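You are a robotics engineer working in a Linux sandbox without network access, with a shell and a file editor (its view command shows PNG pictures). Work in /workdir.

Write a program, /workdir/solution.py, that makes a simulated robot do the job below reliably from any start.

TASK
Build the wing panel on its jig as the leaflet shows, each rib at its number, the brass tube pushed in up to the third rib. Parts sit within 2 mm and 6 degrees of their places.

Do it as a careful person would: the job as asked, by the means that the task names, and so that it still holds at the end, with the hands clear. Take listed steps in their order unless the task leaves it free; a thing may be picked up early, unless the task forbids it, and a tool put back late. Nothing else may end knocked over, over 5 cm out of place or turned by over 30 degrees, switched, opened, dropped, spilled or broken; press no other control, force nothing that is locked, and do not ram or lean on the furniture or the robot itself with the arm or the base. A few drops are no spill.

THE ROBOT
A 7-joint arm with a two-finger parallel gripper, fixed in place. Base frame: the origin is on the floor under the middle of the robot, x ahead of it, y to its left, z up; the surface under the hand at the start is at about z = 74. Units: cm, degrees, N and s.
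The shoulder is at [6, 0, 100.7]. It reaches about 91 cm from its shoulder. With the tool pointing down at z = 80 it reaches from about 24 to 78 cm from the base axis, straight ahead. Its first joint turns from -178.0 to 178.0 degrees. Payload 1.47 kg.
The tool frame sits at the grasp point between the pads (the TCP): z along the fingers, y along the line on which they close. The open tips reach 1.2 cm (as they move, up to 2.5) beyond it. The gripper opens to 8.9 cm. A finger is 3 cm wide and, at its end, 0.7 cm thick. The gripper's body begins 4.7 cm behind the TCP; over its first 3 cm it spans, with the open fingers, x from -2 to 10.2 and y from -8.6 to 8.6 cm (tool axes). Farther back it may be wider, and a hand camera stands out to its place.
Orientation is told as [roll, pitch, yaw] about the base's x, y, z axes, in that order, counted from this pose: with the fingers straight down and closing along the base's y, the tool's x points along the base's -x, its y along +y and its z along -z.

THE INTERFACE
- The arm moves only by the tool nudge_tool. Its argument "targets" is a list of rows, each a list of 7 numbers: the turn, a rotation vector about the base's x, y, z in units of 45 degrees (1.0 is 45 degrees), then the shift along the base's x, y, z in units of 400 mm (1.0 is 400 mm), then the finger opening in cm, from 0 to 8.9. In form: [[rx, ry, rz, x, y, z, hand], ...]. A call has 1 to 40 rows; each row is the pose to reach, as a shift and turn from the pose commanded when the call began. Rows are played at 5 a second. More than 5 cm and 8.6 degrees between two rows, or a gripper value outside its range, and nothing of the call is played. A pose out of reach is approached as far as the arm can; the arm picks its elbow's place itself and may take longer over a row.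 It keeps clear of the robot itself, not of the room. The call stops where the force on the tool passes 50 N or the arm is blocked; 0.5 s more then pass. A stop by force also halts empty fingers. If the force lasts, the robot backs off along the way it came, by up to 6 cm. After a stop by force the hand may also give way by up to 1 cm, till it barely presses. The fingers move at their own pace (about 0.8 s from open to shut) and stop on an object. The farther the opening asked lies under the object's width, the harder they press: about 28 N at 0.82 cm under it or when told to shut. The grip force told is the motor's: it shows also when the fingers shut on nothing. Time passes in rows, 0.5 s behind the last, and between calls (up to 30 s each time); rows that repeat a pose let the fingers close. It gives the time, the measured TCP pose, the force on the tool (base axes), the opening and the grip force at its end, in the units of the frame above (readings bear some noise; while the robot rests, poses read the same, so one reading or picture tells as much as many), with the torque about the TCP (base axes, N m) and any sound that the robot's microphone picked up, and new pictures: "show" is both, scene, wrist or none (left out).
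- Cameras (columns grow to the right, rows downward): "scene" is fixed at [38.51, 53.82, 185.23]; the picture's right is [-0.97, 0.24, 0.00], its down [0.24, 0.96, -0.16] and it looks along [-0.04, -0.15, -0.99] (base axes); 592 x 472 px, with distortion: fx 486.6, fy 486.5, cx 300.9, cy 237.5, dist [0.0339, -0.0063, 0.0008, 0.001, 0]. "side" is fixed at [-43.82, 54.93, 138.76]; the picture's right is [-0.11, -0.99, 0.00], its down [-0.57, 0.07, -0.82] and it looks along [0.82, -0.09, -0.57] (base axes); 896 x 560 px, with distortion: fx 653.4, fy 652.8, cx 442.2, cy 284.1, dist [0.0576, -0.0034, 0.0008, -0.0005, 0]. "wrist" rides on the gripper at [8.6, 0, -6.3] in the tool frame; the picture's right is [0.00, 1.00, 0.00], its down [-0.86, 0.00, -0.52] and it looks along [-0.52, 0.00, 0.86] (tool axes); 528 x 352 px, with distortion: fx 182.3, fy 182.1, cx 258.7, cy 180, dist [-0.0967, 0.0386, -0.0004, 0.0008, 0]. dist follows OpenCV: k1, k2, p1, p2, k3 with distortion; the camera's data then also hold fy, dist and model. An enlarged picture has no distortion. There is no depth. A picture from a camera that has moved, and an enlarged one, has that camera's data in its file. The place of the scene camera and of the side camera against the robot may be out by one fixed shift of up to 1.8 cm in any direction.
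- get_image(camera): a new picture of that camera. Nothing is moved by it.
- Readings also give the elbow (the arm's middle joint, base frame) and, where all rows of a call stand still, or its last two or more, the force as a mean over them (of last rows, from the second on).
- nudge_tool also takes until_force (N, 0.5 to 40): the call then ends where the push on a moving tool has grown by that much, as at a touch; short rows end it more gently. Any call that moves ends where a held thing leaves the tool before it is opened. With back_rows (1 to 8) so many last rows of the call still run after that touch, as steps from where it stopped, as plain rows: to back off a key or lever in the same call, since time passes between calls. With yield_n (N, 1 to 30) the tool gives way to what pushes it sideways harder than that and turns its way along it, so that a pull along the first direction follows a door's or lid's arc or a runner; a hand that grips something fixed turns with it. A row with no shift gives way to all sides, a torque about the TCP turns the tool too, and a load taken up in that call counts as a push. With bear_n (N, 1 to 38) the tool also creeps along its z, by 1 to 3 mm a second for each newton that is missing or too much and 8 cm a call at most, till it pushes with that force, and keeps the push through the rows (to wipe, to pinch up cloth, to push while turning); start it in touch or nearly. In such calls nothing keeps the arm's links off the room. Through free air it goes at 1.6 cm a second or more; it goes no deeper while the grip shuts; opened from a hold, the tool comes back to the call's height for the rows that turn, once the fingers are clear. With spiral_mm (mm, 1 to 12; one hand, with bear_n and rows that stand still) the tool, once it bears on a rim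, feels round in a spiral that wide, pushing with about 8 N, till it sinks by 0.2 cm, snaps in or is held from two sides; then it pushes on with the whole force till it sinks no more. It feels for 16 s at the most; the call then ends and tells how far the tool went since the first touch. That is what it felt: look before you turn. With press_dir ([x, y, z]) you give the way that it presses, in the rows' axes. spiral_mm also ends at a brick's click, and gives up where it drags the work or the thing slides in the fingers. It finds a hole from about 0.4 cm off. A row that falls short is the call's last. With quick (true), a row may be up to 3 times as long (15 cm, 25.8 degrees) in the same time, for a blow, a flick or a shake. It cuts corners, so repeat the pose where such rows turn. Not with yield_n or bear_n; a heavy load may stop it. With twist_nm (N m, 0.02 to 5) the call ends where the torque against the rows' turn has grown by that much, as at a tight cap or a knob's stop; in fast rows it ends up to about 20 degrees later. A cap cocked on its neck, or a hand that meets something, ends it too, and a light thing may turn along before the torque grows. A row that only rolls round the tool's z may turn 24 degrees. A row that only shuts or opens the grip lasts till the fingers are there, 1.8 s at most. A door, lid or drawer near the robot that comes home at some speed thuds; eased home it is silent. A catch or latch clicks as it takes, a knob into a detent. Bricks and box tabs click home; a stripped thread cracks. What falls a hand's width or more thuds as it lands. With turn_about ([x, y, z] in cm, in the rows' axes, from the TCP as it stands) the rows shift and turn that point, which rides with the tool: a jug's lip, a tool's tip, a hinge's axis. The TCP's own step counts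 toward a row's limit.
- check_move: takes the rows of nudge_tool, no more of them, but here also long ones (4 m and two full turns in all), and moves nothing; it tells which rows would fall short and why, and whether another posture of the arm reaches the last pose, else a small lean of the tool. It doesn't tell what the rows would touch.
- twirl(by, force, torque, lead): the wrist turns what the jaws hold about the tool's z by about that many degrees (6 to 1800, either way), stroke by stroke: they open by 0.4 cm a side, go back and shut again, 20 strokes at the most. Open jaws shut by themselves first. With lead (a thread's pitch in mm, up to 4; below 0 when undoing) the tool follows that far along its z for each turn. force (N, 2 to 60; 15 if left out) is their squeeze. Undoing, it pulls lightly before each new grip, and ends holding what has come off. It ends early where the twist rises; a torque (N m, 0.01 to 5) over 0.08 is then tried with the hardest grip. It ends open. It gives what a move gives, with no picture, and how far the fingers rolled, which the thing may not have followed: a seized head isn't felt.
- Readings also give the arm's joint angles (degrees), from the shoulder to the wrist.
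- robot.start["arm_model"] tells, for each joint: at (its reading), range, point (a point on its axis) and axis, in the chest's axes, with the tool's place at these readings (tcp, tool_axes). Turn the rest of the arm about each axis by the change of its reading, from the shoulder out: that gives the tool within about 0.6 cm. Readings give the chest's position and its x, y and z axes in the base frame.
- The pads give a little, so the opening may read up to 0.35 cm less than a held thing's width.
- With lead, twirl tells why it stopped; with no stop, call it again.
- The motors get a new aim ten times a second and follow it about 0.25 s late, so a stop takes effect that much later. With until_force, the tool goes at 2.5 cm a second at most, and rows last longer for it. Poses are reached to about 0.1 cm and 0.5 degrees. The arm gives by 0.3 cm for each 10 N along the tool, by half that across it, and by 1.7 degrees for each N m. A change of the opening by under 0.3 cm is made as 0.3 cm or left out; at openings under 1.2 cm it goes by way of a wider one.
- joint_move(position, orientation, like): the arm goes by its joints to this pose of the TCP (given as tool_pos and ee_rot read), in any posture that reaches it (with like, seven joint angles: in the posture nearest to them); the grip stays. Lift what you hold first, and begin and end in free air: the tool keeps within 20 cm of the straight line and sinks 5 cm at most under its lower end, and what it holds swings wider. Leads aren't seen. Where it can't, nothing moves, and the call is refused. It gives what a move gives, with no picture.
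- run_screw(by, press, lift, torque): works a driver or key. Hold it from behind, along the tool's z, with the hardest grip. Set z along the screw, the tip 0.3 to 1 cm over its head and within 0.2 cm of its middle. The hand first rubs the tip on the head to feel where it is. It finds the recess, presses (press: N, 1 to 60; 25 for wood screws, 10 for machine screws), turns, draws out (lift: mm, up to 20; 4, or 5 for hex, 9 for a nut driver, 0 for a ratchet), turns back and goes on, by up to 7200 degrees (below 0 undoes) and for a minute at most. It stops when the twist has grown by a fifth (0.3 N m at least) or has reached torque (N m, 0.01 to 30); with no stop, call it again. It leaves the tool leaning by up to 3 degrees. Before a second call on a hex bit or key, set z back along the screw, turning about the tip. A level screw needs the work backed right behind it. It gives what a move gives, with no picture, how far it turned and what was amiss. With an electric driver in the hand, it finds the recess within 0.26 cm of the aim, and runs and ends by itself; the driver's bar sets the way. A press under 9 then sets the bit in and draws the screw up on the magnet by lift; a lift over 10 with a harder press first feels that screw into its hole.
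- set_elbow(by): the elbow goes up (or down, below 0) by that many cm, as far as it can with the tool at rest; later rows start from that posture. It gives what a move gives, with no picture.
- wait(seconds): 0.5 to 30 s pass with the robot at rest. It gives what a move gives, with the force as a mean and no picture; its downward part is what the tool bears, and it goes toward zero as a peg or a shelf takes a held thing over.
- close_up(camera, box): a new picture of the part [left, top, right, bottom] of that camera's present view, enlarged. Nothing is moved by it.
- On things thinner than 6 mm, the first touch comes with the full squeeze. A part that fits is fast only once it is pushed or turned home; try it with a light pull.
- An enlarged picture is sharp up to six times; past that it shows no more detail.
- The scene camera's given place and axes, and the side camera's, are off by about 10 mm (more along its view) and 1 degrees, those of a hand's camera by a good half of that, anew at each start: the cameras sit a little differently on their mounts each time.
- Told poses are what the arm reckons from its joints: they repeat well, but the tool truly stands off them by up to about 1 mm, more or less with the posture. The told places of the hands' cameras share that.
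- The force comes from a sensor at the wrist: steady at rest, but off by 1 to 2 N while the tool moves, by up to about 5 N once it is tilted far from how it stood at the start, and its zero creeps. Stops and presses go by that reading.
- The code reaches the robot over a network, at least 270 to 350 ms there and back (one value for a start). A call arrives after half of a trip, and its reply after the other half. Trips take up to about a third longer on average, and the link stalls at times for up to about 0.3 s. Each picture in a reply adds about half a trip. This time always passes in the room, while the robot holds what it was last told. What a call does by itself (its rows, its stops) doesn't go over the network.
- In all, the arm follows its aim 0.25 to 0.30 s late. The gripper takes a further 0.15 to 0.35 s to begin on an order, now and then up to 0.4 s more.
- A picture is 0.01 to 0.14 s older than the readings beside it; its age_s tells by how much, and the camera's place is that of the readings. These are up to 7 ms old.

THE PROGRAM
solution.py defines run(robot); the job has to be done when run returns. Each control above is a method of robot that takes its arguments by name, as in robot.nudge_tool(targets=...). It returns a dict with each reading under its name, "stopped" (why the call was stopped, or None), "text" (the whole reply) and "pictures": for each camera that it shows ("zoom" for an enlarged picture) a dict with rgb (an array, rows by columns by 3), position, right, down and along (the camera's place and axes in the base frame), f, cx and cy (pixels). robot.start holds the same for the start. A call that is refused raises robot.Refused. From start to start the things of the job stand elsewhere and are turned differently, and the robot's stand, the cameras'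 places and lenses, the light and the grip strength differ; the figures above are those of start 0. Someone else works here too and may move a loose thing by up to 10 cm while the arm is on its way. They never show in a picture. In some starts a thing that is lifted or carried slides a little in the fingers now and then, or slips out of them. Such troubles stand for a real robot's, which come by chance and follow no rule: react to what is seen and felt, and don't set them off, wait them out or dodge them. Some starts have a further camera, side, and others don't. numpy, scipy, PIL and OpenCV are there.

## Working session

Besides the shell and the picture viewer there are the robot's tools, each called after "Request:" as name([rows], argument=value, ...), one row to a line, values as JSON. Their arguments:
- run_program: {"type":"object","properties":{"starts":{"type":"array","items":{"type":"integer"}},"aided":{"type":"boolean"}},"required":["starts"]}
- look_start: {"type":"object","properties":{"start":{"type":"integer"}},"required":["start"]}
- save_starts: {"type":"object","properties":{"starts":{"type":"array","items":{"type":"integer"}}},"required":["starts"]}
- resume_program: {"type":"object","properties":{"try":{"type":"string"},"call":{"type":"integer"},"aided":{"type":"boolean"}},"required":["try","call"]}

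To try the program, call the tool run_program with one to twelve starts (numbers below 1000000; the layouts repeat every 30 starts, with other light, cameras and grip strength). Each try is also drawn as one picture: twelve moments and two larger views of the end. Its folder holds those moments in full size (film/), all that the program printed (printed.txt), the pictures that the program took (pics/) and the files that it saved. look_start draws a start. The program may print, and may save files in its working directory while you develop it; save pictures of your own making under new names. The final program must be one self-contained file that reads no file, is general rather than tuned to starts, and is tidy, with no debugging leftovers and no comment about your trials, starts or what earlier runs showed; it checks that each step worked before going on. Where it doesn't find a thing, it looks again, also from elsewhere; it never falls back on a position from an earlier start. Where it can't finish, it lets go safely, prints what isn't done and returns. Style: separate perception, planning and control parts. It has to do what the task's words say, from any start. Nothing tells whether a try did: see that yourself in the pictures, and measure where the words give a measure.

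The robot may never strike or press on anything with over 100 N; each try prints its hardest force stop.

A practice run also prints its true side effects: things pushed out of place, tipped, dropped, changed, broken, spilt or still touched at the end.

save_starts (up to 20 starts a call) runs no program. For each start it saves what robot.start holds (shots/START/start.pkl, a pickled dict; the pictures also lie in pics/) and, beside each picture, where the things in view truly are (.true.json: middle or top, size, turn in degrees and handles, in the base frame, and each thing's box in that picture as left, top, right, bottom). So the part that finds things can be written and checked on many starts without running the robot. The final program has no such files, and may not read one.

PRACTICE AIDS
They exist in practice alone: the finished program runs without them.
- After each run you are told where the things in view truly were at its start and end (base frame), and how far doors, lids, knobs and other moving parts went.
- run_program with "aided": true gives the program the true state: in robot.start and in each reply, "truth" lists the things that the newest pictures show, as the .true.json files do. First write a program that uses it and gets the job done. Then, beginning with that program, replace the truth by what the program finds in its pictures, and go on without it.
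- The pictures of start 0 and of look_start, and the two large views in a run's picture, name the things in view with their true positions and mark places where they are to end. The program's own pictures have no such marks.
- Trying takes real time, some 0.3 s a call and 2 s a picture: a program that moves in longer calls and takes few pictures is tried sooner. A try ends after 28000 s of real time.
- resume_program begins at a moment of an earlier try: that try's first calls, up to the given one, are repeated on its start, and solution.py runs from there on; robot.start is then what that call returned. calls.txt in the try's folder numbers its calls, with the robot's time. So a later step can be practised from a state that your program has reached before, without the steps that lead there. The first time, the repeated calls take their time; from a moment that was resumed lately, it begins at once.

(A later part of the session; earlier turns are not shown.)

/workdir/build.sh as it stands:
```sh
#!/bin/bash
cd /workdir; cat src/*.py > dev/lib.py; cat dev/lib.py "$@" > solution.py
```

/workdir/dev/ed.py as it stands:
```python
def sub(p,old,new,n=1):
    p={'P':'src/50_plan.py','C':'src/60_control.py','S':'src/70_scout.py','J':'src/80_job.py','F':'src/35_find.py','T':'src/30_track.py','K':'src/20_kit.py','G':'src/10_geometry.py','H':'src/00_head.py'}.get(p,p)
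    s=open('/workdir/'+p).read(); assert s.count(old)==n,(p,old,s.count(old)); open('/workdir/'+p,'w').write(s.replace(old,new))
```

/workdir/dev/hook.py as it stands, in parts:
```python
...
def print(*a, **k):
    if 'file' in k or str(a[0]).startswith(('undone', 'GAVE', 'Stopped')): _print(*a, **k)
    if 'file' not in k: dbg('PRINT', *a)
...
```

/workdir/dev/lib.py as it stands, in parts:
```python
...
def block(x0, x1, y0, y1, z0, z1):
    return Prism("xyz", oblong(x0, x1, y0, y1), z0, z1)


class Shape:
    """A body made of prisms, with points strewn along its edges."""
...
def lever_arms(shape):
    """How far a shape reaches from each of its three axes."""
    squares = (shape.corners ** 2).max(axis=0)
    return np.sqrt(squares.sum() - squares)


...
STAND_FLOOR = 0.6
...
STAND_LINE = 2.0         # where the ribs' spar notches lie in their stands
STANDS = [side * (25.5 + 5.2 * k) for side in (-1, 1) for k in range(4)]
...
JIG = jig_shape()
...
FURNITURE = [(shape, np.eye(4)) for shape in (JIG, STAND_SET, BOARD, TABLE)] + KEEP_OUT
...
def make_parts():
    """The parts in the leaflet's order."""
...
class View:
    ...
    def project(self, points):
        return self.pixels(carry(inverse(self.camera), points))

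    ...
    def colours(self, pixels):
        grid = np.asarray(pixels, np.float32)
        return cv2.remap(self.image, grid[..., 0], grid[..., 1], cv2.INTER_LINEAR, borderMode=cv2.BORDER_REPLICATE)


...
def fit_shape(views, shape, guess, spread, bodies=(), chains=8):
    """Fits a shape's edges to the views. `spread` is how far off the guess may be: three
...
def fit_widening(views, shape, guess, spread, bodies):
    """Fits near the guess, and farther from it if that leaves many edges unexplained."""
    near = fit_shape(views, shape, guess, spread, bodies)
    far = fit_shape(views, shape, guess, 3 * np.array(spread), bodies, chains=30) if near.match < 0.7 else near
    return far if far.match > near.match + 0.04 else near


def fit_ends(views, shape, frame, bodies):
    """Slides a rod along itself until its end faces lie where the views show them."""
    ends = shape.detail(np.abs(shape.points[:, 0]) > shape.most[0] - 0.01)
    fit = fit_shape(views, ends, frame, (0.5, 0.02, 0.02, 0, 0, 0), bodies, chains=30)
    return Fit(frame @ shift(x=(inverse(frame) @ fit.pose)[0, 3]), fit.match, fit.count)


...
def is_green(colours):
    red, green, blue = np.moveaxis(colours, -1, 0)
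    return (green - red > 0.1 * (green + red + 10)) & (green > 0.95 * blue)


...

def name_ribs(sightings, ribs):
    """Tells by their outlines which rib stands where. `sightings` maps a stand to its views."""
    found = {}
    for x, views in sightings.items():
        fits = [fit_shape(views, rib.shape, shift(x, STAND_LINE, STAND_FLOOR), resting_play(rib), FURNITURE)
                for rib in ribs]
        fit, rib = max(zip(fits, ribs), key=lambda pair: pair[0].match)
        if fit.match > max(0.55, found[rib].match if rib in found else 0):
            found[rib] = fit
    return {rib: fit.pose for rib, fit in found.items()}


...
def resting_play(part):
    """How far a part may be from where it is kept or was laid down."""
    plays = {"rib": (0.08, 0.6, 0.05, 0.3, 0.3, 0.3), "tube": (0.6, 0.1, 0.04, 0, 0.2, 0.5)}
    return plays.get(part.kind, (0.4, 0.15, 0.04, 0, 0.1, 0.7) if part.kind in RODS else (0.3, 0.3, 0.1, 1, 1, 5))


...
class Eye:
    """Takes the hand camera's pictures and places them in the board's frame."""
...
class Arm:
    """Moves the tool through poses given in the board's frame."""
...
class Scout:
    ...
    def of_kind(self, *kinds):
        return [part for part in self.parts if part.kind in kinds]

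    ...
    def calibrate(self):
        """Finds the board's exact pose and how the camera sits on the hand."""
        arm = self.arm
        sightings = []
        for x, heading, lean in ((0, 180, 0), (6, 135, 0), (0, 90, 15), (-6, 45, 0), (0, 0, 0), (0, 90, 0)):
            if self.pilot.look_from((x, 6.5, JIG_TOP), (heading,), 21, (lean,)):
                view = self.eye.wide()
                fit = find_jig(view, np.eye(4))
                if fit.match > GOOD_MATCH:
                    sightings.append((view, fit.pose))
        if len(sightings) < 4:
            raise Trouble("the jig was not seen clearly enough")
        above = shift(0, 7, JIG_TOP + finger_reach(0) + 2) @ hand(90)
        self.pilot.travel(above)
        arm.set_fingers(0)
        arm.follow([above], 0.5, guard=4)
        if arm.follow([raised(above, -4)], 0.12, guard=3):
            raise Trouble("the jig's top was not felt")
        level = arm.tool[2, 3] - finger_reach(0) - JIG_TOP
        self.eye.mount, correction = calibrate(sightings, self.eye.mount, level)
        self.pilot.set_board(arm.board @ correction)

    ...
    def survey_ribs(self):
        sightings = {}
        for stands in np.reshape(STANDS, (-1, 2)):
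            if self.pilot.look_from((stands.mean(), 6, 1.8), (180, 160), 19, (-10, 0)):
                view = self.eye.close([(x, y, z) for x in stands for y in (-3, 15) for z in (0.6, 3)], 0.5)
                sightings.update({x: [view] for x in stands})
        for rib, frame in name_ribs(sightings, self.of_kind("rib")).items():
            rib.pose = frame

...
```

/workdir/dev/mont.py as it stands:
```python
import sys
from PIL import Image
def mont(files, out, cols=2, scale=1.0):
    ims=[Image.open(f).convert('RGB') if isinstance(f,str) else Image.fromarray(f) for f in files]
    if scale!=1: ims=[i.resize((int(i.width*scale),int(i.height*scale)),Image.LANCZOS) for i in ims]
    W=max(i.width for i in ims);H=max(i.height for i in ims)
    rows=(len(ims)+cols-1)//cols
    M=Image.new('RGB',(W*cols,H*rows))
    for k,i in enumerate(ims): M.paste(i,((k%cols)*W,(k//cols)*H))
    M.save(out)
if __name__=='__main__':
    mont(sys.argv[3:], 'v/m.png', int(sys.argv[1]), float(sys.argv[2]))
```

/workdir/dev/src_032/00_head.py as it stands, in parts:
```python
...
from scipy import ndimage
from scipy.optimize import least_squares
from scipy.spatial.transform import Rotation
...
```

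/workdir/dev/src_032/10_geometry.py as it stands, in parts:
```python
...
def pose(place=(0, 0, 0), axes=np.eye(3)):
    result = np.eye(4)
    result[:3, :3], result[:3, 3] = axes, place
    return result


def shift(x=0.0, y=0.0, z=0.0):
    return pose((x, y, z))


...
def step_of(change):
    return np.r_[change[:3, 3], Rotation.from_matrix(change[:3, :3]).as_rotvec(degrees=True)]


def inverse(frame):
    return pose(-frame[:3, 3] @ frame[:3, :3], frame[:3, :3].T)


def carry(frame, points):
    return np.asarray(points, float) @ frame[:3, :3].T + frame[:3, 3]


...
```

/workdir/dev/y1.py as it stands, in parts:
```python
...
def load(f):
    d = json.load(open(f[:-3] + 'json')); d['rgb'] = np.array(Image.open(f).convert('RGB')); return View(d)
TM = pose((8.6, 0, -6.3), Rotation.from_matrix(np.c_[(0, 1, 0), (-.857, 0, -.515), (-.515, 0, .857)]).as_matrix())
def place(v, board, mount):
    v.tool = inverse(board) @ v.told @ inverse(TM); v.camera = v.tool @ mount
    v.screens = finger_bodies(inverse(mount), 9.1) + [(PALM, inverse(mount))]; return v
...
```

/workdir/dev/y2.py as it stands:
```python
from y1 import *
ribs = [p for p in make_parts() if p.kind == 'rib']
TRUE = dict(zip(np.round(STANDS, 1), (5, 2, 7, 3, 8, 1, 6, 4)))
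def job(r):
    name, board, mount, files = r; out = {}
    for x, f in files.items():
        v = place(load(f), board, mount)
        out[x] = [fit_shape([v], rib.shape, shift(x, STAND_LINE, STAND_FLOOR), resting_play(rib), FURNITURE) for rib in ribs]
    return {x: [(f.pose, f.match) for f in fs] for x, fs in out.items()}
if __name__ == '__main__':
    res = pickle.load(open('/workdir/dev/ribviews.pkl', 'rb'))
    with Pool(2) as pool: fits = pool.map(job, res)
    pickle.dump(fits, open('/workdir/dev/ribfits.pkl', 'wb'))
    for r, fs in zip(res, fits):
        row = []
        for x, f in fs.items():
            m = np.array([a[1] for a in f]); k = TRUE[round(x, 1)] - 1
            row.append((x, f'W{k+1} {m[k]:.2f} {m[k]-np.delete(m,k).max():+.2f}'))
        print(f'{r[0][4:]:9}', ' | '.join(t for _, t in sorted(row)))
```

```bash
cd /workdir; cat src/00_head.py; grep -n "def carry" -A4 src/10_geometry.py; cd dev; python3 - <<'EOF'
from ed import sub
sub('F', '''def name_ribs(sightings, ribs):
    """Tells by their outlines which rib stands where. `sightings` maps a stand to its views."""
    found = {}
    for x, views in sightings.items():
        fits = [fit_shape(views, rib.shape, shift(x, STAND_LINE, STAND_FLOOR), resting_play(rib), FURNITURE)
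                for rib in ribs]
        fit, rib = max(zip(fits, ribs), key=lambda pair: pair[0].match)
        if fit.match > max(0.55, found[rib].match if rib in found else 0):
            found[rib] = fit
    return {rib: fit.pose for rib, fit in found.items()}
''', '''def ends_shown(views, rib, frame):
    """How clearly the mat begins just at the nose and at the tail of a rib at that pose, from -1 to 1."""
    points, steps = rib.shape.points, np.outer(np.linspace(0.15, 0.6, 4), (0, 1, 0))
    changes = []
    for view, side in itertools.product(views, (-1, 1)):
        end = points[side * points[:, 1] > (side * points[:, 1]).max() - 0.01].mean(axis=0)
        beyond, within = is_green(view.colours(view.project(carry(frame, end + side * np.array([steps, -steps])))))
        changes.append(beyond.mean() - within.mean())
    return np.mean(changes)


def name_ribs(sightings, ribs, bodies):
    """Tells by their outlines and lengths which rib is where. A sighting is a pair of views and a rough pose."""
    fits = [[fit_shape(views, rib.shape, guess, resting_play(rib), bodies) for rib in ribs] for views, guess in sightings]
    scores = [[fit.match + 0.4 * ends_shown(views, rib, fit.pose) for rib, fit in zip(ribs, row)]
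              for (views, _), row in zip(sightings, fits)]
    pairs = zip(*linear_sum_assignment(np.reshape(scores, (-1, len(ribs))), maximize=True))
    return {ribs[k]: fits[row][k].pose for row, k in pairs if fits[row][k].match > 0.5}
''')
sub('H', 'import least_squares', 'import least_squares, linear_sum_assignment')
EOF
cd ..; ./build.sh; cat > dev/y3.py <<'EOF'
from y2 import *
res = pickle.load(open('/workdir/dev/ribviews.pkl', 'rb')); fits = pickle.load(open('/workdir/dev/ribfits.pkl', 'rb'))
for (name, board, mount, files), fs in zip(res, fits):
    row = []
    for x, f in fs.items():
        v = place(load(files[x]), board, mount)
        e = np.array([ends_shown([v], rib, a[0]) for rib, a in zip(ribs, f)])
        m = np.array([a[1] for a in f]) + .4 * e; k = TRUE[round(x, 1)] - 1
        row.append((x, f'W{k+1} {e[k]:.2f} {m[k]-np.delete(m,k).max():+.2f}'))
    print(f'{name[9:]:4}', '|'.join(t for _, t in sorted(row)))
EOF
cd dev; time python3 y3.py; python3 - <<'EOF'
from y1 import *
for r in pickle.load(open('/workdir/dev/ribviews.pkl','rb')):
    if r[0][-3:] in ('147','142'): print(r[0], step_of(r[1]).round(2), step_of(inverse(TM)@r[2]).round(2), sorted(set(os.path.basename(f) for f in r[3].values())))
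EOF
head -36 ../runs/032_start147/calls.txt | tr '\n' ';'
```

```text
"""Builds the wing panel on its jig.

The order is the leaflet's: lower spar, ribs W1 to W8, servo mount, servo, stringers and
upper spar, joiner tube. Every part is found in the hand camera's pictures by fitting its
outline, is carried to its place as the camera sees the jig from there, is set down by feel
and is checked where it sits.

Lengths are in cm and angles in degrees. Poses are 4 x 4 matrices, in the board's frame
unless named otherwise: x along the span from W1 to W8, y from the ribs' noses to their
tails, z up from the green mat.
"""
import contextlib
import copy
import itertools
from collections import Counter
from dataclasses import dataclass, replace

import cv2
import numpy as np
from scipy import ndimage
from scipy.optimize import least_squares
from scipy.spatial.transform import Rotation


class Trouble(Exception):
    """A step did not work out."""


class Slip(Trouble):
    """What was held has left the fingers."""


32:def carry(frame, points):
33-    return np.asarray(points, float) @ frame[:3, :3].T + frame[:3, 3]
34-
35-
36-def gap(first, second):
10   W3 1.00 +0.29|W7 1.00 +0.28|W2 1.00 +0.26|W5 1.00 +0.35|W8 1.00 +0.38|W1 1.00 +0.25|W6 1.00 +0.33|W4 1.00 +0.31
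11   W3 1.00 +0.27|W7 1.00 +0.26|W2 1.00 +0.24|W5 1.00 +0.35|W8 1.00 +0.37|W1 1.00 +0.24|W6 1.00 +0.29|W4 1.00 +0.30
12   W3 1.00 +0.25|W7 1.00 +0.21|W2 1.00 +0.21|W5 1.00 +0.31|W8 1.00 +0.38|W1 1.00 +0.24|W6 1.00 +0.31|W4 1.00 +0.33
13   W3 1.00 +0.23|W7 1.00 +0.21|W2 1.00 +0.22|W5 1.00 +0.34|W8 1.00 +0.37|W1 1.00 +0.25|W6 1.00 +0.31|W4 1.00 +0.29
14   W3 1.00 +0.23|W7 1.00 +0.21|W2 1.00 +0.21|W5 1.00 +0.32|W8 1.00 +0.36|W1 1.00 +0.24|W6 1.00 +0.31|W4 1.00 +0.28
15   W3 1.00 +0.33|W7 1.00 +0.29|W2 1.00 +0.26|W5 1.00 +0.35|W8 1.00 +0.37|W1 1.00 +0.25|W6 1.00 +0.30|W4 1.00 +0.32
16   W3 0.88 +0.18|W7 1.00 +0.26|W2 1.00 +0.26|W5 1.00 +0.35|W8 1.00 +0.37|W1 1.00 +0.28|W6 1.00 +0.33|W4 1.00 +0.34
17   W3 1.00 +0.24|W7 1.00 +0.20|W2 1.00 +0.21|W5 1.00 +0.32|W8 1.00 +0.37|W1 1.00 +0.23|W6 1.00 +0.31|W4 1.00 +0.30
18   W3 1.00 +0.23|W7 1.00 +0.20|W2 1.00 +0.20|W5 1.00 +0.33|W8 1.00 +0.38|W1 1.00 +0.25|W6 1.00 +0.31|W4 1.00 +0.32
19   W3 1.00 +0.26|W7 1.00 +0.28|W2 1.00 +0.25|W5 1.00 +0.35|W8 1.00 +0.37|W1 1.00 +0.24|W6 1.00 +0.31|W4 1.00 +0.31
20   W3 1.00 +0.24|W7 1.00 +0.20|W2 1.00 +0.21|W5 1.00 +0.31|W8 1.00 +0.36|W1 1.00 +0.26|W6 1.00 +0.29|W4 1.00 +0.28
21   W3 1.00 +0.24|W7 1.00 +0.19|W2 1.00 +0.21|W5 1.00 +0.31|W8 1.00 +0.37|W1 1.00 +0.24|W6 1.00 +0.30|W4 1.00 +0.30
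125  W3 1.00 +0.24|W7 1.00 +0.21|W2 1.00 +0.24|W5 1.00 +0.34|W8 1.00 +0.37|W1 1.00 +0.22|W6 1.00 +0.31|W4 1.00 +0.32
127  W3 1.00 +0.29|W7 1.00 +0.29|W2 1.00 +0.25|W5 1.00 +0.36|W8 1.00 +0.34|W1 1.00 +0.26|W6 1.00 +0.33|W4 1.00 +0.33
22   W3 1.00 +0.27|W7 1.00 +0.21|W2 1.00 +0.20|W5 1.00 +0.30|W8 1.00 +0.37|W1 1.00 +0.23|W6 1.00 +0.31|W4 1.00 +0.32
23   W3 1.00 +0.27|W7 1.00 +0.26|W2 1.00 +0.25|W5 1.00 +0.36|W8 1.00 +0.37|W1 1.00 +0.26|W6 1.00 +0.31|W4 1.00 +0.31
24   W3 1.00 +0.22|W7 1.00 +0.27|W2 1.00 +0.27|W5 1.00 +0.34|W8 1.00 +0.37|W1 1.00 +0.25|W6 1.00 +0.30|W4 1.00 +0.33
25   W3 1.00 +0.23|W7 1.00 +0.20|W2 1.00 +0.20|W5 1.00 +0.30|W8 1.00 +0.35|W1 1.00 +0.26|W6 1.00 +0.30|W4 1.00 +0.29
26   W3 1.00 +0.28|W7 1.00 +0.21|W2 1.00 +0.21|W5 1.00 +0.26|W8 1.00 +0.38|W1 1.00 +0.25|W6 1.00 +0.31|W4 1.00 +0.32
27   W3 1.00 +0.23|W7 1.00 +0.20|W2 1.00 +0.21|W5 1.00 +0.30|W8 1.00 +0.36|W1 1.00 +0.22|W6 1.00 +0.30|W4 1.00 +0.30
28   W3 1.00 +0.28|W7 1.00 +0.26|W2 1.00 +0.26|W5 1.00 +0.34|W8 1.00 +0.34|W1 1.00 +0.24|W6 1.00 +0.31|W4 1.00 +0.33
29   W3 1.00 +0.23|W7 1.00 +0.20|W2 1.00 +0.23|W5 1.00 +0.34|W8 1.00 +0.37|W1 1.00 +0.24|W6 1.00 +0.31|W4 1.00 +0.30
120  W3 1.00 +0.26|W7 1.00 +0.22|W2 1.00 +0.22|W5 1.00 +0.32|W8 1.00 +0.38|W1 1.00 +0.22|W6 1.00 +0.32|W4 1.00 +0.30
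121  W3 1.00 +0.29|W7 1.00 +0.27|W2 1.00 +0.24|W5 1.00 +0.33|W8 1.00 +0.37|W1 1.00 +0.24|W6 1.00 +0.32|W4 1.00 +0.31
122  W3 1.00 +0.28|W7 1.00 +0.28|W2 1.00 +0.23|W5 1.00 +0.33|W8 1.00 +0.37|W1 1.00 +0.23|W6 1.00 +0.31|W4 1.00 +0.30
123  W3 1.00 +0.28|W7 1.00 +0.26|W2 1.00 +0.24|W5 1.00 +0.34|W8 1.00 +0.36|W1 1.00 +0.23|W6 1.00 +0.31|W4 1.00 +0.31
124  W3 1.00 +0.25|W7 1.00 +0.19|W2 1.00 +0.24|W5 1.00 +0.35|W8 1.00 +0.38|W1 1.00 +0.26|W6 1.00 +0.32|W4 0.75 +0.25
126  W3 1.00 +0.28|W7 1.00 +0.28|W2 1.00 +0.24|W5 1.00 +0.33|W8 1.00 +0.35|W1 1.00 +0.23|W6 1.00 +0.32|W4 1.00 +0.31
128  W3 1.00 +0.29|W7 1.00 +0.28|W2 1.00 +0.27|W5 1.00 +0.34|W8 1.00 +0.38|W1 1.00 +0.23|W6 1.00 +0.32|W4 1.00 +0.32
129  W3 1.00 +0.25|W7 1.00 +0.20|W2 1.00 +0.22|W5 1.00 +0.32|W8 1.00 +0.37|W1 1.00 +0.23|W6 1.00 +0.30|W4 1.00 +0.29
53   W3 1.00 +0.28|W7 1.00 +0.28|W2 1.00 +0.25|W5 1.00 +0.36|W8 1.00 +0.38|W1 1.00 +0.26|W6 1.00 +0.31|W4 1.00 +0.33
83   W3 1.00 +0.27|W7 1.00 +0.26|W2 1.00 +0.25|W5 1.00 +0.33|W8 1.00 +0.37|W1 1.00 +0.24|W6 1.00 +0.30|W4 1.00 +0.29
130  W3 1.00 +0.28|W7 1.00 +0.25|W2 1.00 +0.27|W5 1.00 +0.34|W8 1.00 +0.37|W1 1.00 +0.24|W6 1.00 +0.33|W4 1.00 +0.32
131  W3 1.00 +0.24|W7 1.00 +0.23|W2 1.00 +0.24|W5 1.00 +0.32|W8 1.00 +0.36|W1 1.00 +0.24|W6 1.00 +0.32|W4 1.00 +0.29
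133  W3 1.00 +0.24|W7 1.00 +0.21|W2 1.00 +0.21|W5 1.00 +0.30|W8 1.00 +0.37|W1 1.00 +0.25|W6 1.00 +0.31|W4 1.00 +0.32
135  W3 1.00 +0.26|W7 1.00 +0.27|W2 1.00 +0.28|W5 1.00 +0.32|W8 1.00 +0.36|W1 1.00 +0.25|W6 1.00 +0.31|W4 1.00 +0.30
137  W3 1.00 +0.24|W7 1.00 +0.20|W2 1.00 +0.22|W5 1.00 +0.32|W8 1.00 +0.37|W1 1.00 +0.26|W6 1.00 +0.31|W4 1.00 +0.30
139  W3 1.00 +0.25|W7 1.00 +0.27|W2 1.00 +0.23|W5 1.00 +0.32|W8 1.00 +0.35|W1 1.00 +0.24|W6 1.00 +0.30|W4 1.00 +0.31
142  W3 1.00 +0.23|W7 1.00 +0.20|W2 1.00 +0.20|W5 1.00 +0.31|W8 1.00 +0.36|W1 1.00 +0.25|W6 1.00 +0.31|W4 1.00 +0.29
143  W3 1.00 +0.28|W7 1.00 +0.29|W2 1.00 +0.25|W5 1.00 +0.35|W8 1.00 +0.38|W1 1.00 +0.24|W6 1.00 +0.31|W4 1.00 +0.31
145  W3 1.00 +0.24|W7 1.00 +0.20|W2 1.00 +0.22|W5 1.00 +0.32|W8 1.00 +0.38|W1 1.00 +0.27|W6 1.00 +0.32|W4 1.00 +0.31
147  W3 0.88 +0.10|W7 0.88 +0.10|W2 0.88 +0.10|W5 1.00 +0.20|W8 1.00 +0.20|W1 1.00 +0.20|W6 1.00 +0.20|W4 1.00 +0.20
149  W3 1.00 +0.25|W7 1.00 +0.22|W2 1.00 +0.22|W5 1.00 +0.32|W8 1.00 +0.37|W1 1.00 +0.22|W6 1.00 +0.31|W4 1.00 +0.31
152  W3 1.00 +0.27|W7 1.00 +0.26|W2 1.00 +0.23|W5 1.00 +0.33|W8 1.00 +0.37|W1 1.00 +0.24|W6 1.00 +0.30|W4 1.00 +0.30
032_start142 [ 36.75  45.35  75.5    0.     0.   -44.89] [-0.44  0.06  1.11 -0.42  0.05 -0.07] ['037_zoom.png', '040_zoom.png', '042_zoom.png', '045_zoom.png']
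032_start147 [ 36.74  45.28  75.5    0.     0.   -44.91] [ 0.32  0.04 -1.48 -0.21  0.53 -0.01] ['037_zoom.png', '040_zoom.png', '043_zoom.png', '045_zoom.png']
1 5.7 s nudge_tool;2 6.1 s get_image;3 11.5 s nudge_tool;4 11.9 s get_image;5 16.3 s nudge_tool;6 16.7 s get_image;7 21.2 s nudge_tool;8 21.5 s get_image;9 26.0 s nudge_tool;10 26.3 s get_image;11 31.1 s nudge_tool;12 31.5 s get_image;13 37.2 s nudge_tool;14 37.6 s get_image;15 41.4 s nudge_tool;16 43.9 s nudge_tool;17 46.4 s nudge_tool;18 49.3 s nudge_tool;19 51.2 s nudge_tool;20 54.8 s nudge_tool;21 55.2 s get_image;22 55.8 s close_up;23 56.4 s close_up;24 60.8 s nudge_tool;25 61.2 s close_up;26 65.7 s nudge_tool;27 66.1 s close_up;28 68.0 s nudge_tool;29 68.5 s close_up;30 73.4 s nudge_tool;31 73.7 s close_up;32 76.0 s nudge_tool;33 76.5 s close_up;34 86.0 s nudge_tool;35 86.4 s close_up;36 90.7 s nudge_tool;
real	0m3.929s
user	0m3.806s
sys	0m0.270s
```

```bash
cd /workdir/dev; python3 - <<'EOF'
from y1 import *
import types
np.set_printoptions(precision=2,suppress=True,linewidth=200)
for f in sorted(glob.glob('/workdir/shots/*/start.pkl'))[:6]:
    r=types.SimpleNamespace(start=pickle.load(open(f,'rb'))); a=Arm(r); e=Eye(r,a); print(f[15:-10], e.told_mount[:3,3], end='; ')
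print()
for f in sorted(glob.glob('/workdir/runs/0[23][057]_*/cp_cal.pkl')):
    d=pickle.load(open(f,'rb')); 
    r=types.SimpleNamespace(start=d['start']); a=Arm(r); e=Eye(r,a)
    print(f[14:-11], 'told', e.told_mount[:3,3], 'true', d['mount'][:3,3])
res=pickle.load(open('ribviews.pkl','rb'))
m=np.array([r[2][:3,3] for r in res]); print(m.mean(0), m.std(0), m.min(0), m.max(0)); print([(r[0],r[2][:3,3]) for r in res if r[2][2,3]<-7.1])
EOF
grep -n "def hides" -A22 ../src/10_geometry.py; grep -n "PALM" ../src/*.py
```

```text
0 [ 8.72 -0.01 -6.36]; 1 [ 8.66  0.07 -6.38]; 2 [ 8.59 -0.05 -6.35]; 3 [ 8.58 -0.05 -6.38]; 4 [ 8.69 -0.02 -6.39]; 5 [ 8.66  0.11 -6.37]; 
020_start30 told [ 8.68  0.07 -6.38] true [ 8.73 -0.71 -6.2 ]
020_start31 told [ 8.71  0.05 -6.37] true [ 8.6  -0.37 -5.74]
020_start32 told [ 8.54  0.03 -6.38] true [ 8.6  -0.27 -7.  ]
020_start33 told [ 8.69  0.02 -6.39] true [ 8.63 -0.19 -6.86]
020_start34 told [ 8.52  0.01 -6.35] true [ 8.74 -0.47 -6.86]
020_start35 told [ 8.58  0.07 -6.36] true [ 8.43 -0.19 -6.95]
025_start10 told [ 8.71 -0.02 -6.39] true [ 8.37 -0.08 -5.92]
025_start11 told [ 8.65 -0.05 -6.37] true [ 9.04  0.5  -6.37]
025_start12 told [ 8.68 -0.05 -6.36] true [ 8.76 -0.44 -6.32]
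025_start13 told [ 8.51  0.01 -6.41] true [ 8.26 -0.36 -6.53]
025_start14 told [ 8.59 -0.07 -6.36] true [ 8.73 -0.18 -5.74]
025_start15 told [ 8.7   0.02 -6.39] true [ 9.04 -0.1  -6.15]
027_start16 told [ 8.78 -0.02 -6.34] true [ 7.64  0.04 -5.89]
027_start17 told [ 8.58 -0.03 -6.35] true [ 8.21 -0.21 -5.3 ]
027_start18 told [ 8.57 -0.03 -6.33] true [ 9.23 -0.35 -7.18]
027_start19 told [ 8.68  0.07 -6.38] true [ 8.84  0.27 -6.69]
027_start20 told [ 8.68  0.06 -6.39] true [ 8.46  0.03 -6.17]
027_start21 told [ 8.63  0.07 -6.36] true [ 8.53  0.53 -5.7 ]
030_start120 told [ 8.71  0.01 -6.38] true [ 8.36  0.21 -5.82]
030_start121 told [ 8.59  0.07 -6.36] true [ 9.76  0.13 -6.83]
030_start122 told [ 8.68  0.07 -6.37] true [ 8.73  0.19 -6.18]
030_start123 told [ 8.54  0.   -6.37] true [ 8.74 -0.02 -6.82]
030_start124 told [ 8.56 -0.06 -6.35] true [ 8.57  0.39 -5.3 ]
030_start126 told [ 8.56  0.   -6.36] true [ 8.16 -0.15 -5.4 ]
030_start128 told [ 8.6   0.06 -6.37] true [ 7.8   0.14 -5.32]
030_start129 told [ 8.55 -0.   -6.36] true [ 7.58  0.49 -5.49]
030_start53 told [ 8.62 -0.11 -6.37] true [ 8.81 -0.83 -7.2 ]
030_start83 told [ 8.57 -0.04 -6.36] true [ 8.62 -0.14 -5.69]
[ 8.51  0.02 -6.09] [0.43 0.36 0.6 ] [ 7.45 -0.73 -7.59] [ 9.76  0.92 -4.99]
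[('027_start18', array([ 9.25, -0.32, -7.23])), ('028_start22', array([ 8.48,  0.19, -7.11])), ('030_start53', array([ 8.78, -0.73, -7.21])), ('032_start147', array([ 9.33,  0.32, -7.59]))]
113:    def hides(self, points, eye):
114-        """Which of the points this prism hides from the eye."""
115-        rays = eye - points
116-        rays[np.abs(rays) < 1e-9] = 1e-9
117-        bounds = np.stack([(self.least - points) / rays, (self.most - points) / rays])
118-        enter = np.maximum(bounds.min(axis=0).max(axis=1), 0)
119-        leave = np.minimum(bounds.max(axis=0).min(axis=1), 1)
120-        hidden = enter < leave
121-        if hidden.any():
122-            first = (points + enter[:, None] * rays)[hidden][:, self.order[:2]]
123-            path = ((leave - enter)[:, None] * rays)[hidden][:, None, self.order[:2]]
124-            offset = self.starts - first[:, None]
125-            cross = path[..., 0] * self.sides[:, 1] - path[..., 1] * self.sides[:, 0] + 1e-12
126-            on_path = (offset[..., 0] * self.sides[:, 1] - offset[..., 1] * self.sides[:, 0]) / cross
127-            on_side = (offset[..., 0] * path[..., 1] - offset[..., 1] * path[..., 0]) / cross
128-            cuts = (np.abs(on_path - 0.5) < 0.5) & (np.abs(on_side - 0.5) < 0.5)
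129-            hidden[hidden] = cuts.any(axis=1) | self._holds(first + path[:, 0] / 2)
130-        return hidden
131-
132-    def distance(self, points, limit):
133-        """The least distance of the points, below zero if one lies inside; at most `limit`."""
134-        points = points[((points > self.least - limit) & (points < self.most + limit)).all(axis=1)]
135-        if not len(points):
--
187:    def hides(self, points, eye):
188-        hidden = np.zeros(len(points), bool)
189-        for prism in self.prisms:
190-            hidden |= prism.hides(points, eye)
191-        return hidden
192-
193-    def distance(self, points, limit):
194-        points = points[((points > self.least - limit) & (points < self.most + limit)).all(axis=1)]
195-        return min(prism.distance(points, limit) for prism in self.prisms) if len(points) else limit
196-
197-
198-def lever_arms(shape):
199-    """How far a shape reaches from each of its three axes."""
200-    squares = (shape.corners ** 2).max(axis=0)
201-    return np.sqrt(squares.sum() - squares)
202-
203-
204-def clearance(bodies, others, limit=1.0):
205-    """The least gap between two lists of (shape, pose); at most `limit`."""
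206-    for (shape, frame), (other, other_frame) in itertools.product(bodies, others):
207-        relative = inverse(other_frame) @ frame
208-        corners = carry(relative, shape.corners)
209-        reach = max(limit, 0.01)
../src/20_kit.py:143:PALM = Shape([block(-2, 2.6, -5, 5, -11, -4.7), block(-5, 5, -5, 5, -22, -9), block(2.6, 10.2, -2, 2, -12, -7.5)], 1.0)
../src/20_kit.py:153:    return finger_bodies(tool, opening) + [(PALM, tool), (CAMERA_BODY, tool), (WRIST, tool)]
../src/35_find.py:323:        view.screens = finger_bodies(inverse(self.mount), self.arm.width + 0.2) + [(PALM, inverse(self.mount))]
../src/50_plan.py:31:    return min(carry(frame, shape.corners if shape in (PALM, CAMERA_BODY) else shape.points)[:, 2].min()
```

```bash
cd /workdir/dev; python3 - <<'EOF'
from ed import sub
sub('K', '''PALM = Shape([block(-2, 2.6, -5, 5, -11, -4.7), block(-5, 5, -5, 5, -22, -9), block(2.6, 10.2, -2, 2, -12, -7.5)], 1.0)
CAMERA_BODY = Shape([block(7, 10.2, -2.2, 2.2, -9, -4.7)], 1.0)
''', '''PALM = Shape([block(-2, 2.6, -5, 5, -11, -4.7), block(-5, 5, -5, 5, -22, -9)], 1.0)
CAMERA_BODY = Shape([block(7, 10.2, -2.2, 2.2, -9, -4.7), block(2.6, 10.2, -2, 2, -12, -7.5)], 1.0)
''')
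sub('F', '''    fits = [[fit_shape(views, rib.shape, guess, resting_play(rib), bodies) for rib in ribs] for views, guess in sightings]
''', '''    fits = [[fit_shape(views, rib.shape, guess, resting_play(rib), bodies) for rib in ribs]
            for views, guess in sightings]
''')
sub('S', '''        sightings = {}
        for stands in np.reshape(STANDS, (-1, 2)):''', '''        sightings = []
        for stands in np.reshape(STANDS, (-1, 2)):''')
sub('S', '''                sightings.update({x: [view] for x in stands})
        for rib, frame in name_ribs(sightings, self.of_kind("rib")).items():
''', '''                sightings += [([view], shift(x, STAND_LINE, STAND_FLOOR)) for x in stands]
        for rib, frame in name_ribs(sightings, self.of_kind("rib"), FURNITURE).items():
''')
EOF
cd ..; ./build.sh; grep -n "CAMERA_BODY" src/*.py; sed -n '34,150p' runs/032_start135/calls.txt | awk '{printf "%s:%s:%s ", $1,int($2),substr($4,1,1)}'; echo; ls runs/032_start135/pics | grep png | sort -n | sed -n '18,70p' | tr '\n' ' '
```

```text
src/20_kit.py:144:CAMERA_BODY = Shape([block(7, 10.2, -2.2, 2.2, -9, -4.7), block(2.6, 10.2, -2, 2, -12, -7.5)], 1.0)
src/20_kit.py:153:    return finger_bodies(tool, opening) + [(PALM, tool), (CAMERA_BODY, tool), (WRIST, tool)]
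src/50_plan.py:31:    return min(carry(frame, shape.corners if shape in (PALM, CAMERA_BODY) else shape.points)[:, 2].min()
34:82:c 35:84:n 36:84:c 37:94:n 38:94:c 39:96:n 40:100:j 41:102:n 42:102:c 43:106:n 44:107:c 45:115:n 46:117:n 47:117:c 48:121:n 49:121:c 50:125:n 51:126:c 52:143:n 53:145:n 54:145:c 55:150:n 56:150:c 57:154:n 58:154:c 59:161:c 60:167:n 61:168:n 62:169:c 63:169:c 64:172:n 65:173:n 66:175:n 67:176:n 68:177:n 69:180:n 70:182:n 71:184:n 72:185:n 73:187:n 74:189:n 75:190:g 76:191:n 77:193:n 78:194:n 79:199:n 80:201:n 81:202:n 82:207:n 83:208:c 84:208:g 85:213:n 86:214:c 87:214:g 88:217:n 89:218:c 90:218:g 91:223:n 92:224:c 93:224:g 94:229:n 95:230:c 96:234:n 97:234:c 98:238:n 99:238:c 100:241:c 101:246:n 102:248:n 103:248:c 104:249:c 105:251:n 106:252:n 107:254:n 108:255:n 109:256:n 110:259:n 111:261:n 112:262:n 113:264:n 114:265:n 115:267:n 116:267:g 117:269:n 118:270:n 119:271:n 120:276:n 121:277:n 122:279:n 123:280:n 124:282:n 125:283:n 126:284:n 127:287:n 128:288:n 129:289:n 130:291:n 131:292:n 132:295:n 133:296:n 134:298:n 135:303:n 136:303:c 137:304:g 138:309:n 139:309:c 140:310:g 141:313:n 142:314:c 143:314:g 144:319:n 145:320:c 146:320:g 147:324:c 148:328:n 149:328:c 150:329:c 
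048_zoom.png 051_zoom.png 056_zoom.png 059_zoom.png 063_zoom.png 066_zoom.png 068_zoom.png 072_zoom.png 074_zoom.png 077_zoom.png 082_zoom.png 083_zoom.png 097_wrist.png 106_zoom.png 107_wrist.png 110_zoom.png 111_wrist.png 113_zoom.png 114_wrist.png 116_zoom.png 117_wrist.png 120_zoom.png 122_zoom.png 124_zoom.png 129_zoom.png 130_zoom.png 143_wrist.png 165_zoom.png 166_wrist.png 169_zoom.png 170_wrist.png 172_zoom.png 173_wrist.png 175_zoom.png 176_wrist.png 180_zoom.png 181_zoom.png 184_zoom.png 186_zoom.png 189_zoom.png 193_zoom.png 194_zoom.png 207_wrist.png 216_zoom.png 217_wrist.png 219_zoom.png 220_wrist.png 222_zoom.png 223_wrist.png 226_zoom.png 227_wrist.png 230_zoom.png 231_zoom.png 
```

View /workdir/runs/032_start135/film.png

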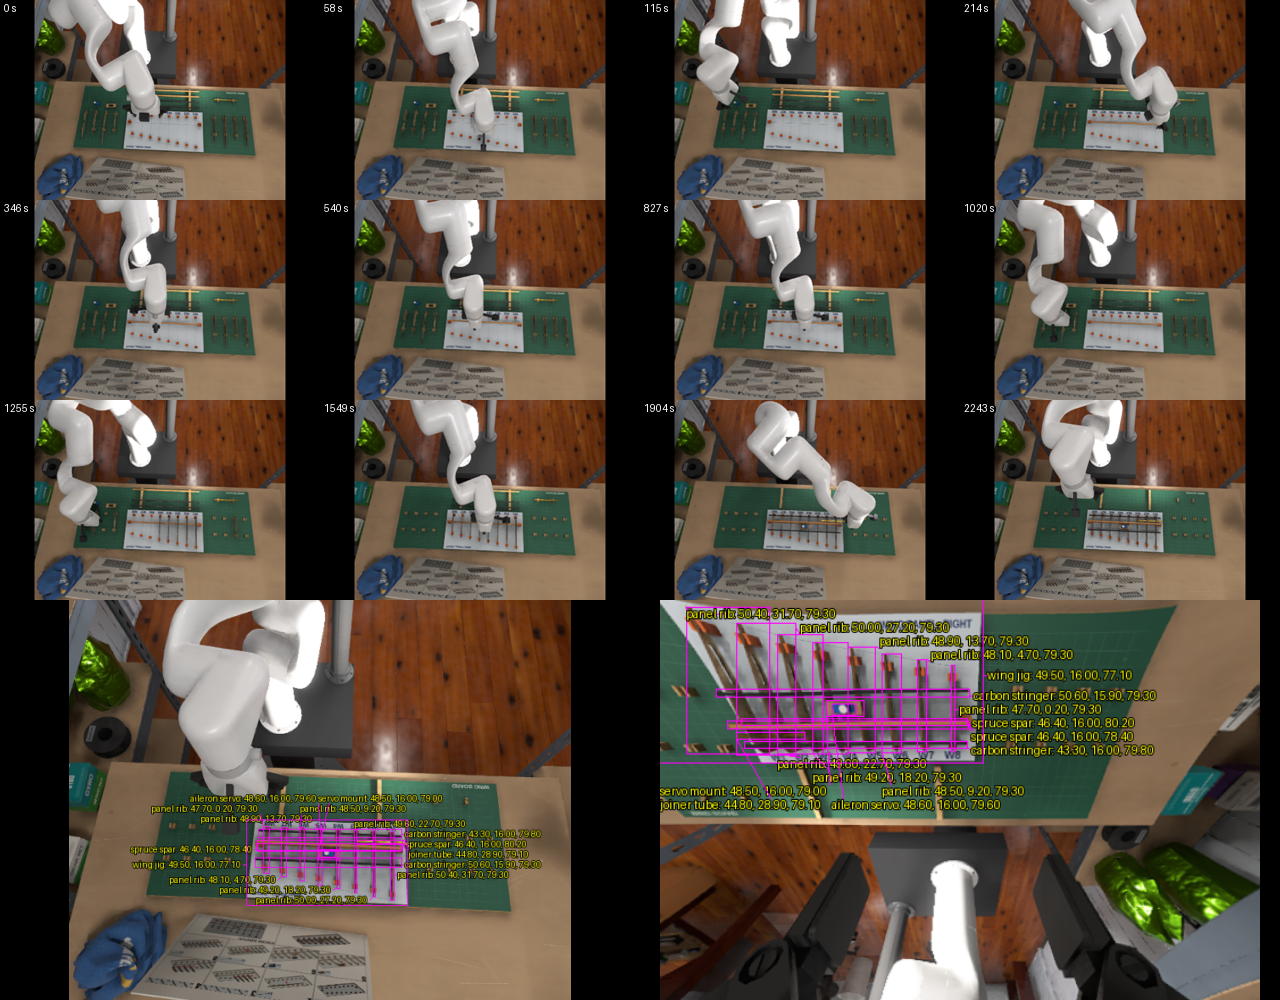

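```bash
cd /workdir/dev; cat viz.py | head -30; cat > y4.py <<'EOF'
from y1 import *
import lib
np.set_printoptions(precision=2,suppress=True,linewidth=200)
res = {r[0]: r for r in pickle.load(open('ribviews.pkl', 'rb'))}
def first_inspections(run, many=1):
    """groups of four (zoom, wrist) pairs"""
    fs = sorted(glob.glob(f'/workdir/runs/{run}/pics/*.png'), key=lambda f: int(os.path.basename(f).split('_')[0]))
    n = [int(os.path.basename(f).split('_')[0]) for f in fs]; out = []; k = 15
    while k < len(fs) - 8 and len(out) < many:
        if all('zoom' in fs[k + 2 * j] and 'wrist' in fs[k + 2 * j + 1] and n[k + 2 * j + 1] == n[k + 2 * j] + 1 for j in range(4)): out.append(fs[k:k + 8]); k += 8
        else: k += 1
    return out
def views_of(run, fs, part):
    _, board, mount, _ = res[run]; views = []
    for z, w in zip(fs[::2], fs[1::2]):
        v, wide = place(load(z), board, mount), place(load(w), board, mount)
        fit = fit_shape([wide], JIG, np.eye(4), (0.08, 0.08, 0.03, 0.04, 0.04, 0.15), [])
        v.camera = inverse(fit.pose) @ v.camera; v.jig = fit; views.append(v)
    return views
part = make_parts()[0]
spread = np.r_[0.2, 0.2, 0.2, np.minimum(3, 12 / lever_arms(part.shape))]; spread[3] = 0
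if __name__ == '__main__':
    run = '032_start135'
    for fs in first_inspections(run, 8):
        views = views_of(run, fs, part)
        print(os.path.basename(fs[0]), [round(v.jig.match, 2) for v in views], end=' ')
        for share in (.25, 1):
            f = fit_widening(views, part.shape, part.seat, np.r_[0, share * spread[1:]], FURNITURE); e = fit_ends(views, part.shape, f.pose, FURNITURE)
            print('|', step_of(inverse(part.seat) @ e.pose), round(f.match, 2), round(e.match, 2), e.count, end=' ')
        print()
    fs = first_inspections(run)[0]
    from mont import mont; mont(fs[::2], '../v/m.png', 2, 1.2)
EOF
export OMP_NUM_THREADS=1 OPENBLAS_NUM_THREADS=1; time python3 y4.py
```

```text
import sys,pickle,time; sys.path.insert(0,'/workdir/dev')
from lib import *
from mont import mont
np.set_printoptions(suppress=True,linewidth=200,precision=3)
def overlay(view,items,bodies=(),k=2,crop=None):
    im=cv2.resize(view.image.astype(np.uint8),None,fx=k,fy=k,interpolation=cv2.INTER_CUBIC);allp=[]
    for n,(shape,frame) in enumerate(items):
        s=EdgeScan([view],shape,frame,[b for b in bodies if b[0] is not shape],np.zeros(6))
        if not s.count: continue
        m,w=s.marks(np.zeros(s.count),.7);good=w*np.exp(-.5*(m/.9)**2)>.4
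        for p,g in zip(s.pixels,good): cv2.circle(im,tuple(np.rint(((p+.5)*k-.5)*16).astype(int)),10,(0,255,0) if g else (255,0,255),-1,cv2.LINE_AA,4)
        allp.append(s.pixels)
    if crop and allp:
        c=((np.vstack(allp).min(0)+np.vstack(allp).max(0))/2*k).astype(int);w,h=crop
        x=int(np.clip(c[0]-w//2,0,max(0,im.shape[1]-w)));y=int(np.clip(c[1]-h//2,0,max(0,im.shape[0]-h)));im=im[y:y+h,x:x+w]
    return im
106_zoom.png [np.float64(0.75), np.float64(0.77), np.float64(0.84), np.float64(0.76)] | [ 0.08  0.03 -0.04 -0.   -0.02  0.04] 0.71 0.72 12 | [ 0.08  0.03 -0.04 -0.   -0.02  0.04] 0.71 0.72 12 
165_zoom.png [np.float64(0.75), np.float64(0.78), np.float64(0.84), np.float64(0.77)] | [ 0.46  0.12 -0.15 -0.   -0.87 -0.02] 0.69 0.56 12 | [ 0.46  0.12 -0.15 -0.   -0.87 -0.02] 0.69 0.56 12 
216_zoom.png [np.float64(0.75), np.float64(0.76), np.float64(0.84), np.float64(0.76)] | [-0.03 -0.01  0.31 -0.    1.    0.  ] 0.65 0.3 30 | [-0.03 -0.01  0.31 -0.    1.    0.  ] 0.65 0.3 30 
273_zoom.png [np.float64(0.74), np.float64(0.77), np.float64(0.84), np.float64(0.75)] | [ 0.01  0.09  0.32 -0.    0.98 -0.29] 0.67 0.32 32 | [ 0.    0.1   0.3  -0.    0.86 -0.33] 0.67 0.3 32 
309_zoom.png [np.float64(0.76), np.float64(0.77), np.float64(0.84), np.float64(0.75)] | [-0.22  0.09  0.01  0.    1.68 -0.38] 0.54 0.24 19 | [-0.14  0.21 -0.39  0.    1.83 -0.35] 0.59 0.27 10 
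345_zoom.png [np.float64(0.76), np.float64(0.77), np.float64(0.83), np.float64(0.76)] | [ 0.02  0.05  0.32 -0.    0.98 -0.22] 0.66 0.28 32 | [-0.28  0.2  -0.14 -0.    0.86 -0.27] 0.64 0.29 14 
393_zoom.png [np.float64(0.73), np.float64(0.75), np.float64(0.84), np.float64(0.76)] | [ 0.01  0.04  0.32 -0.    0.98 -0.02] 0.66 0.31 32 | [ 0.    0.04  0.29 -0.    0.87 -0.06] 0.67 0.32 32 
464_zoom.png [np.float64(0.75), np.float64(0.76), np.float64(0.84), np.float64(0.76)] | [ 0.01 -0.    0.32  0.    1.   -0.07] 0.68 0.36 31 | [-0.2   0.14 -0.13  0.    0.98 -0.08] 0.64 0.31 15 
real	0m24.281s
user	0m22.159s
sys	0m1.915s
```

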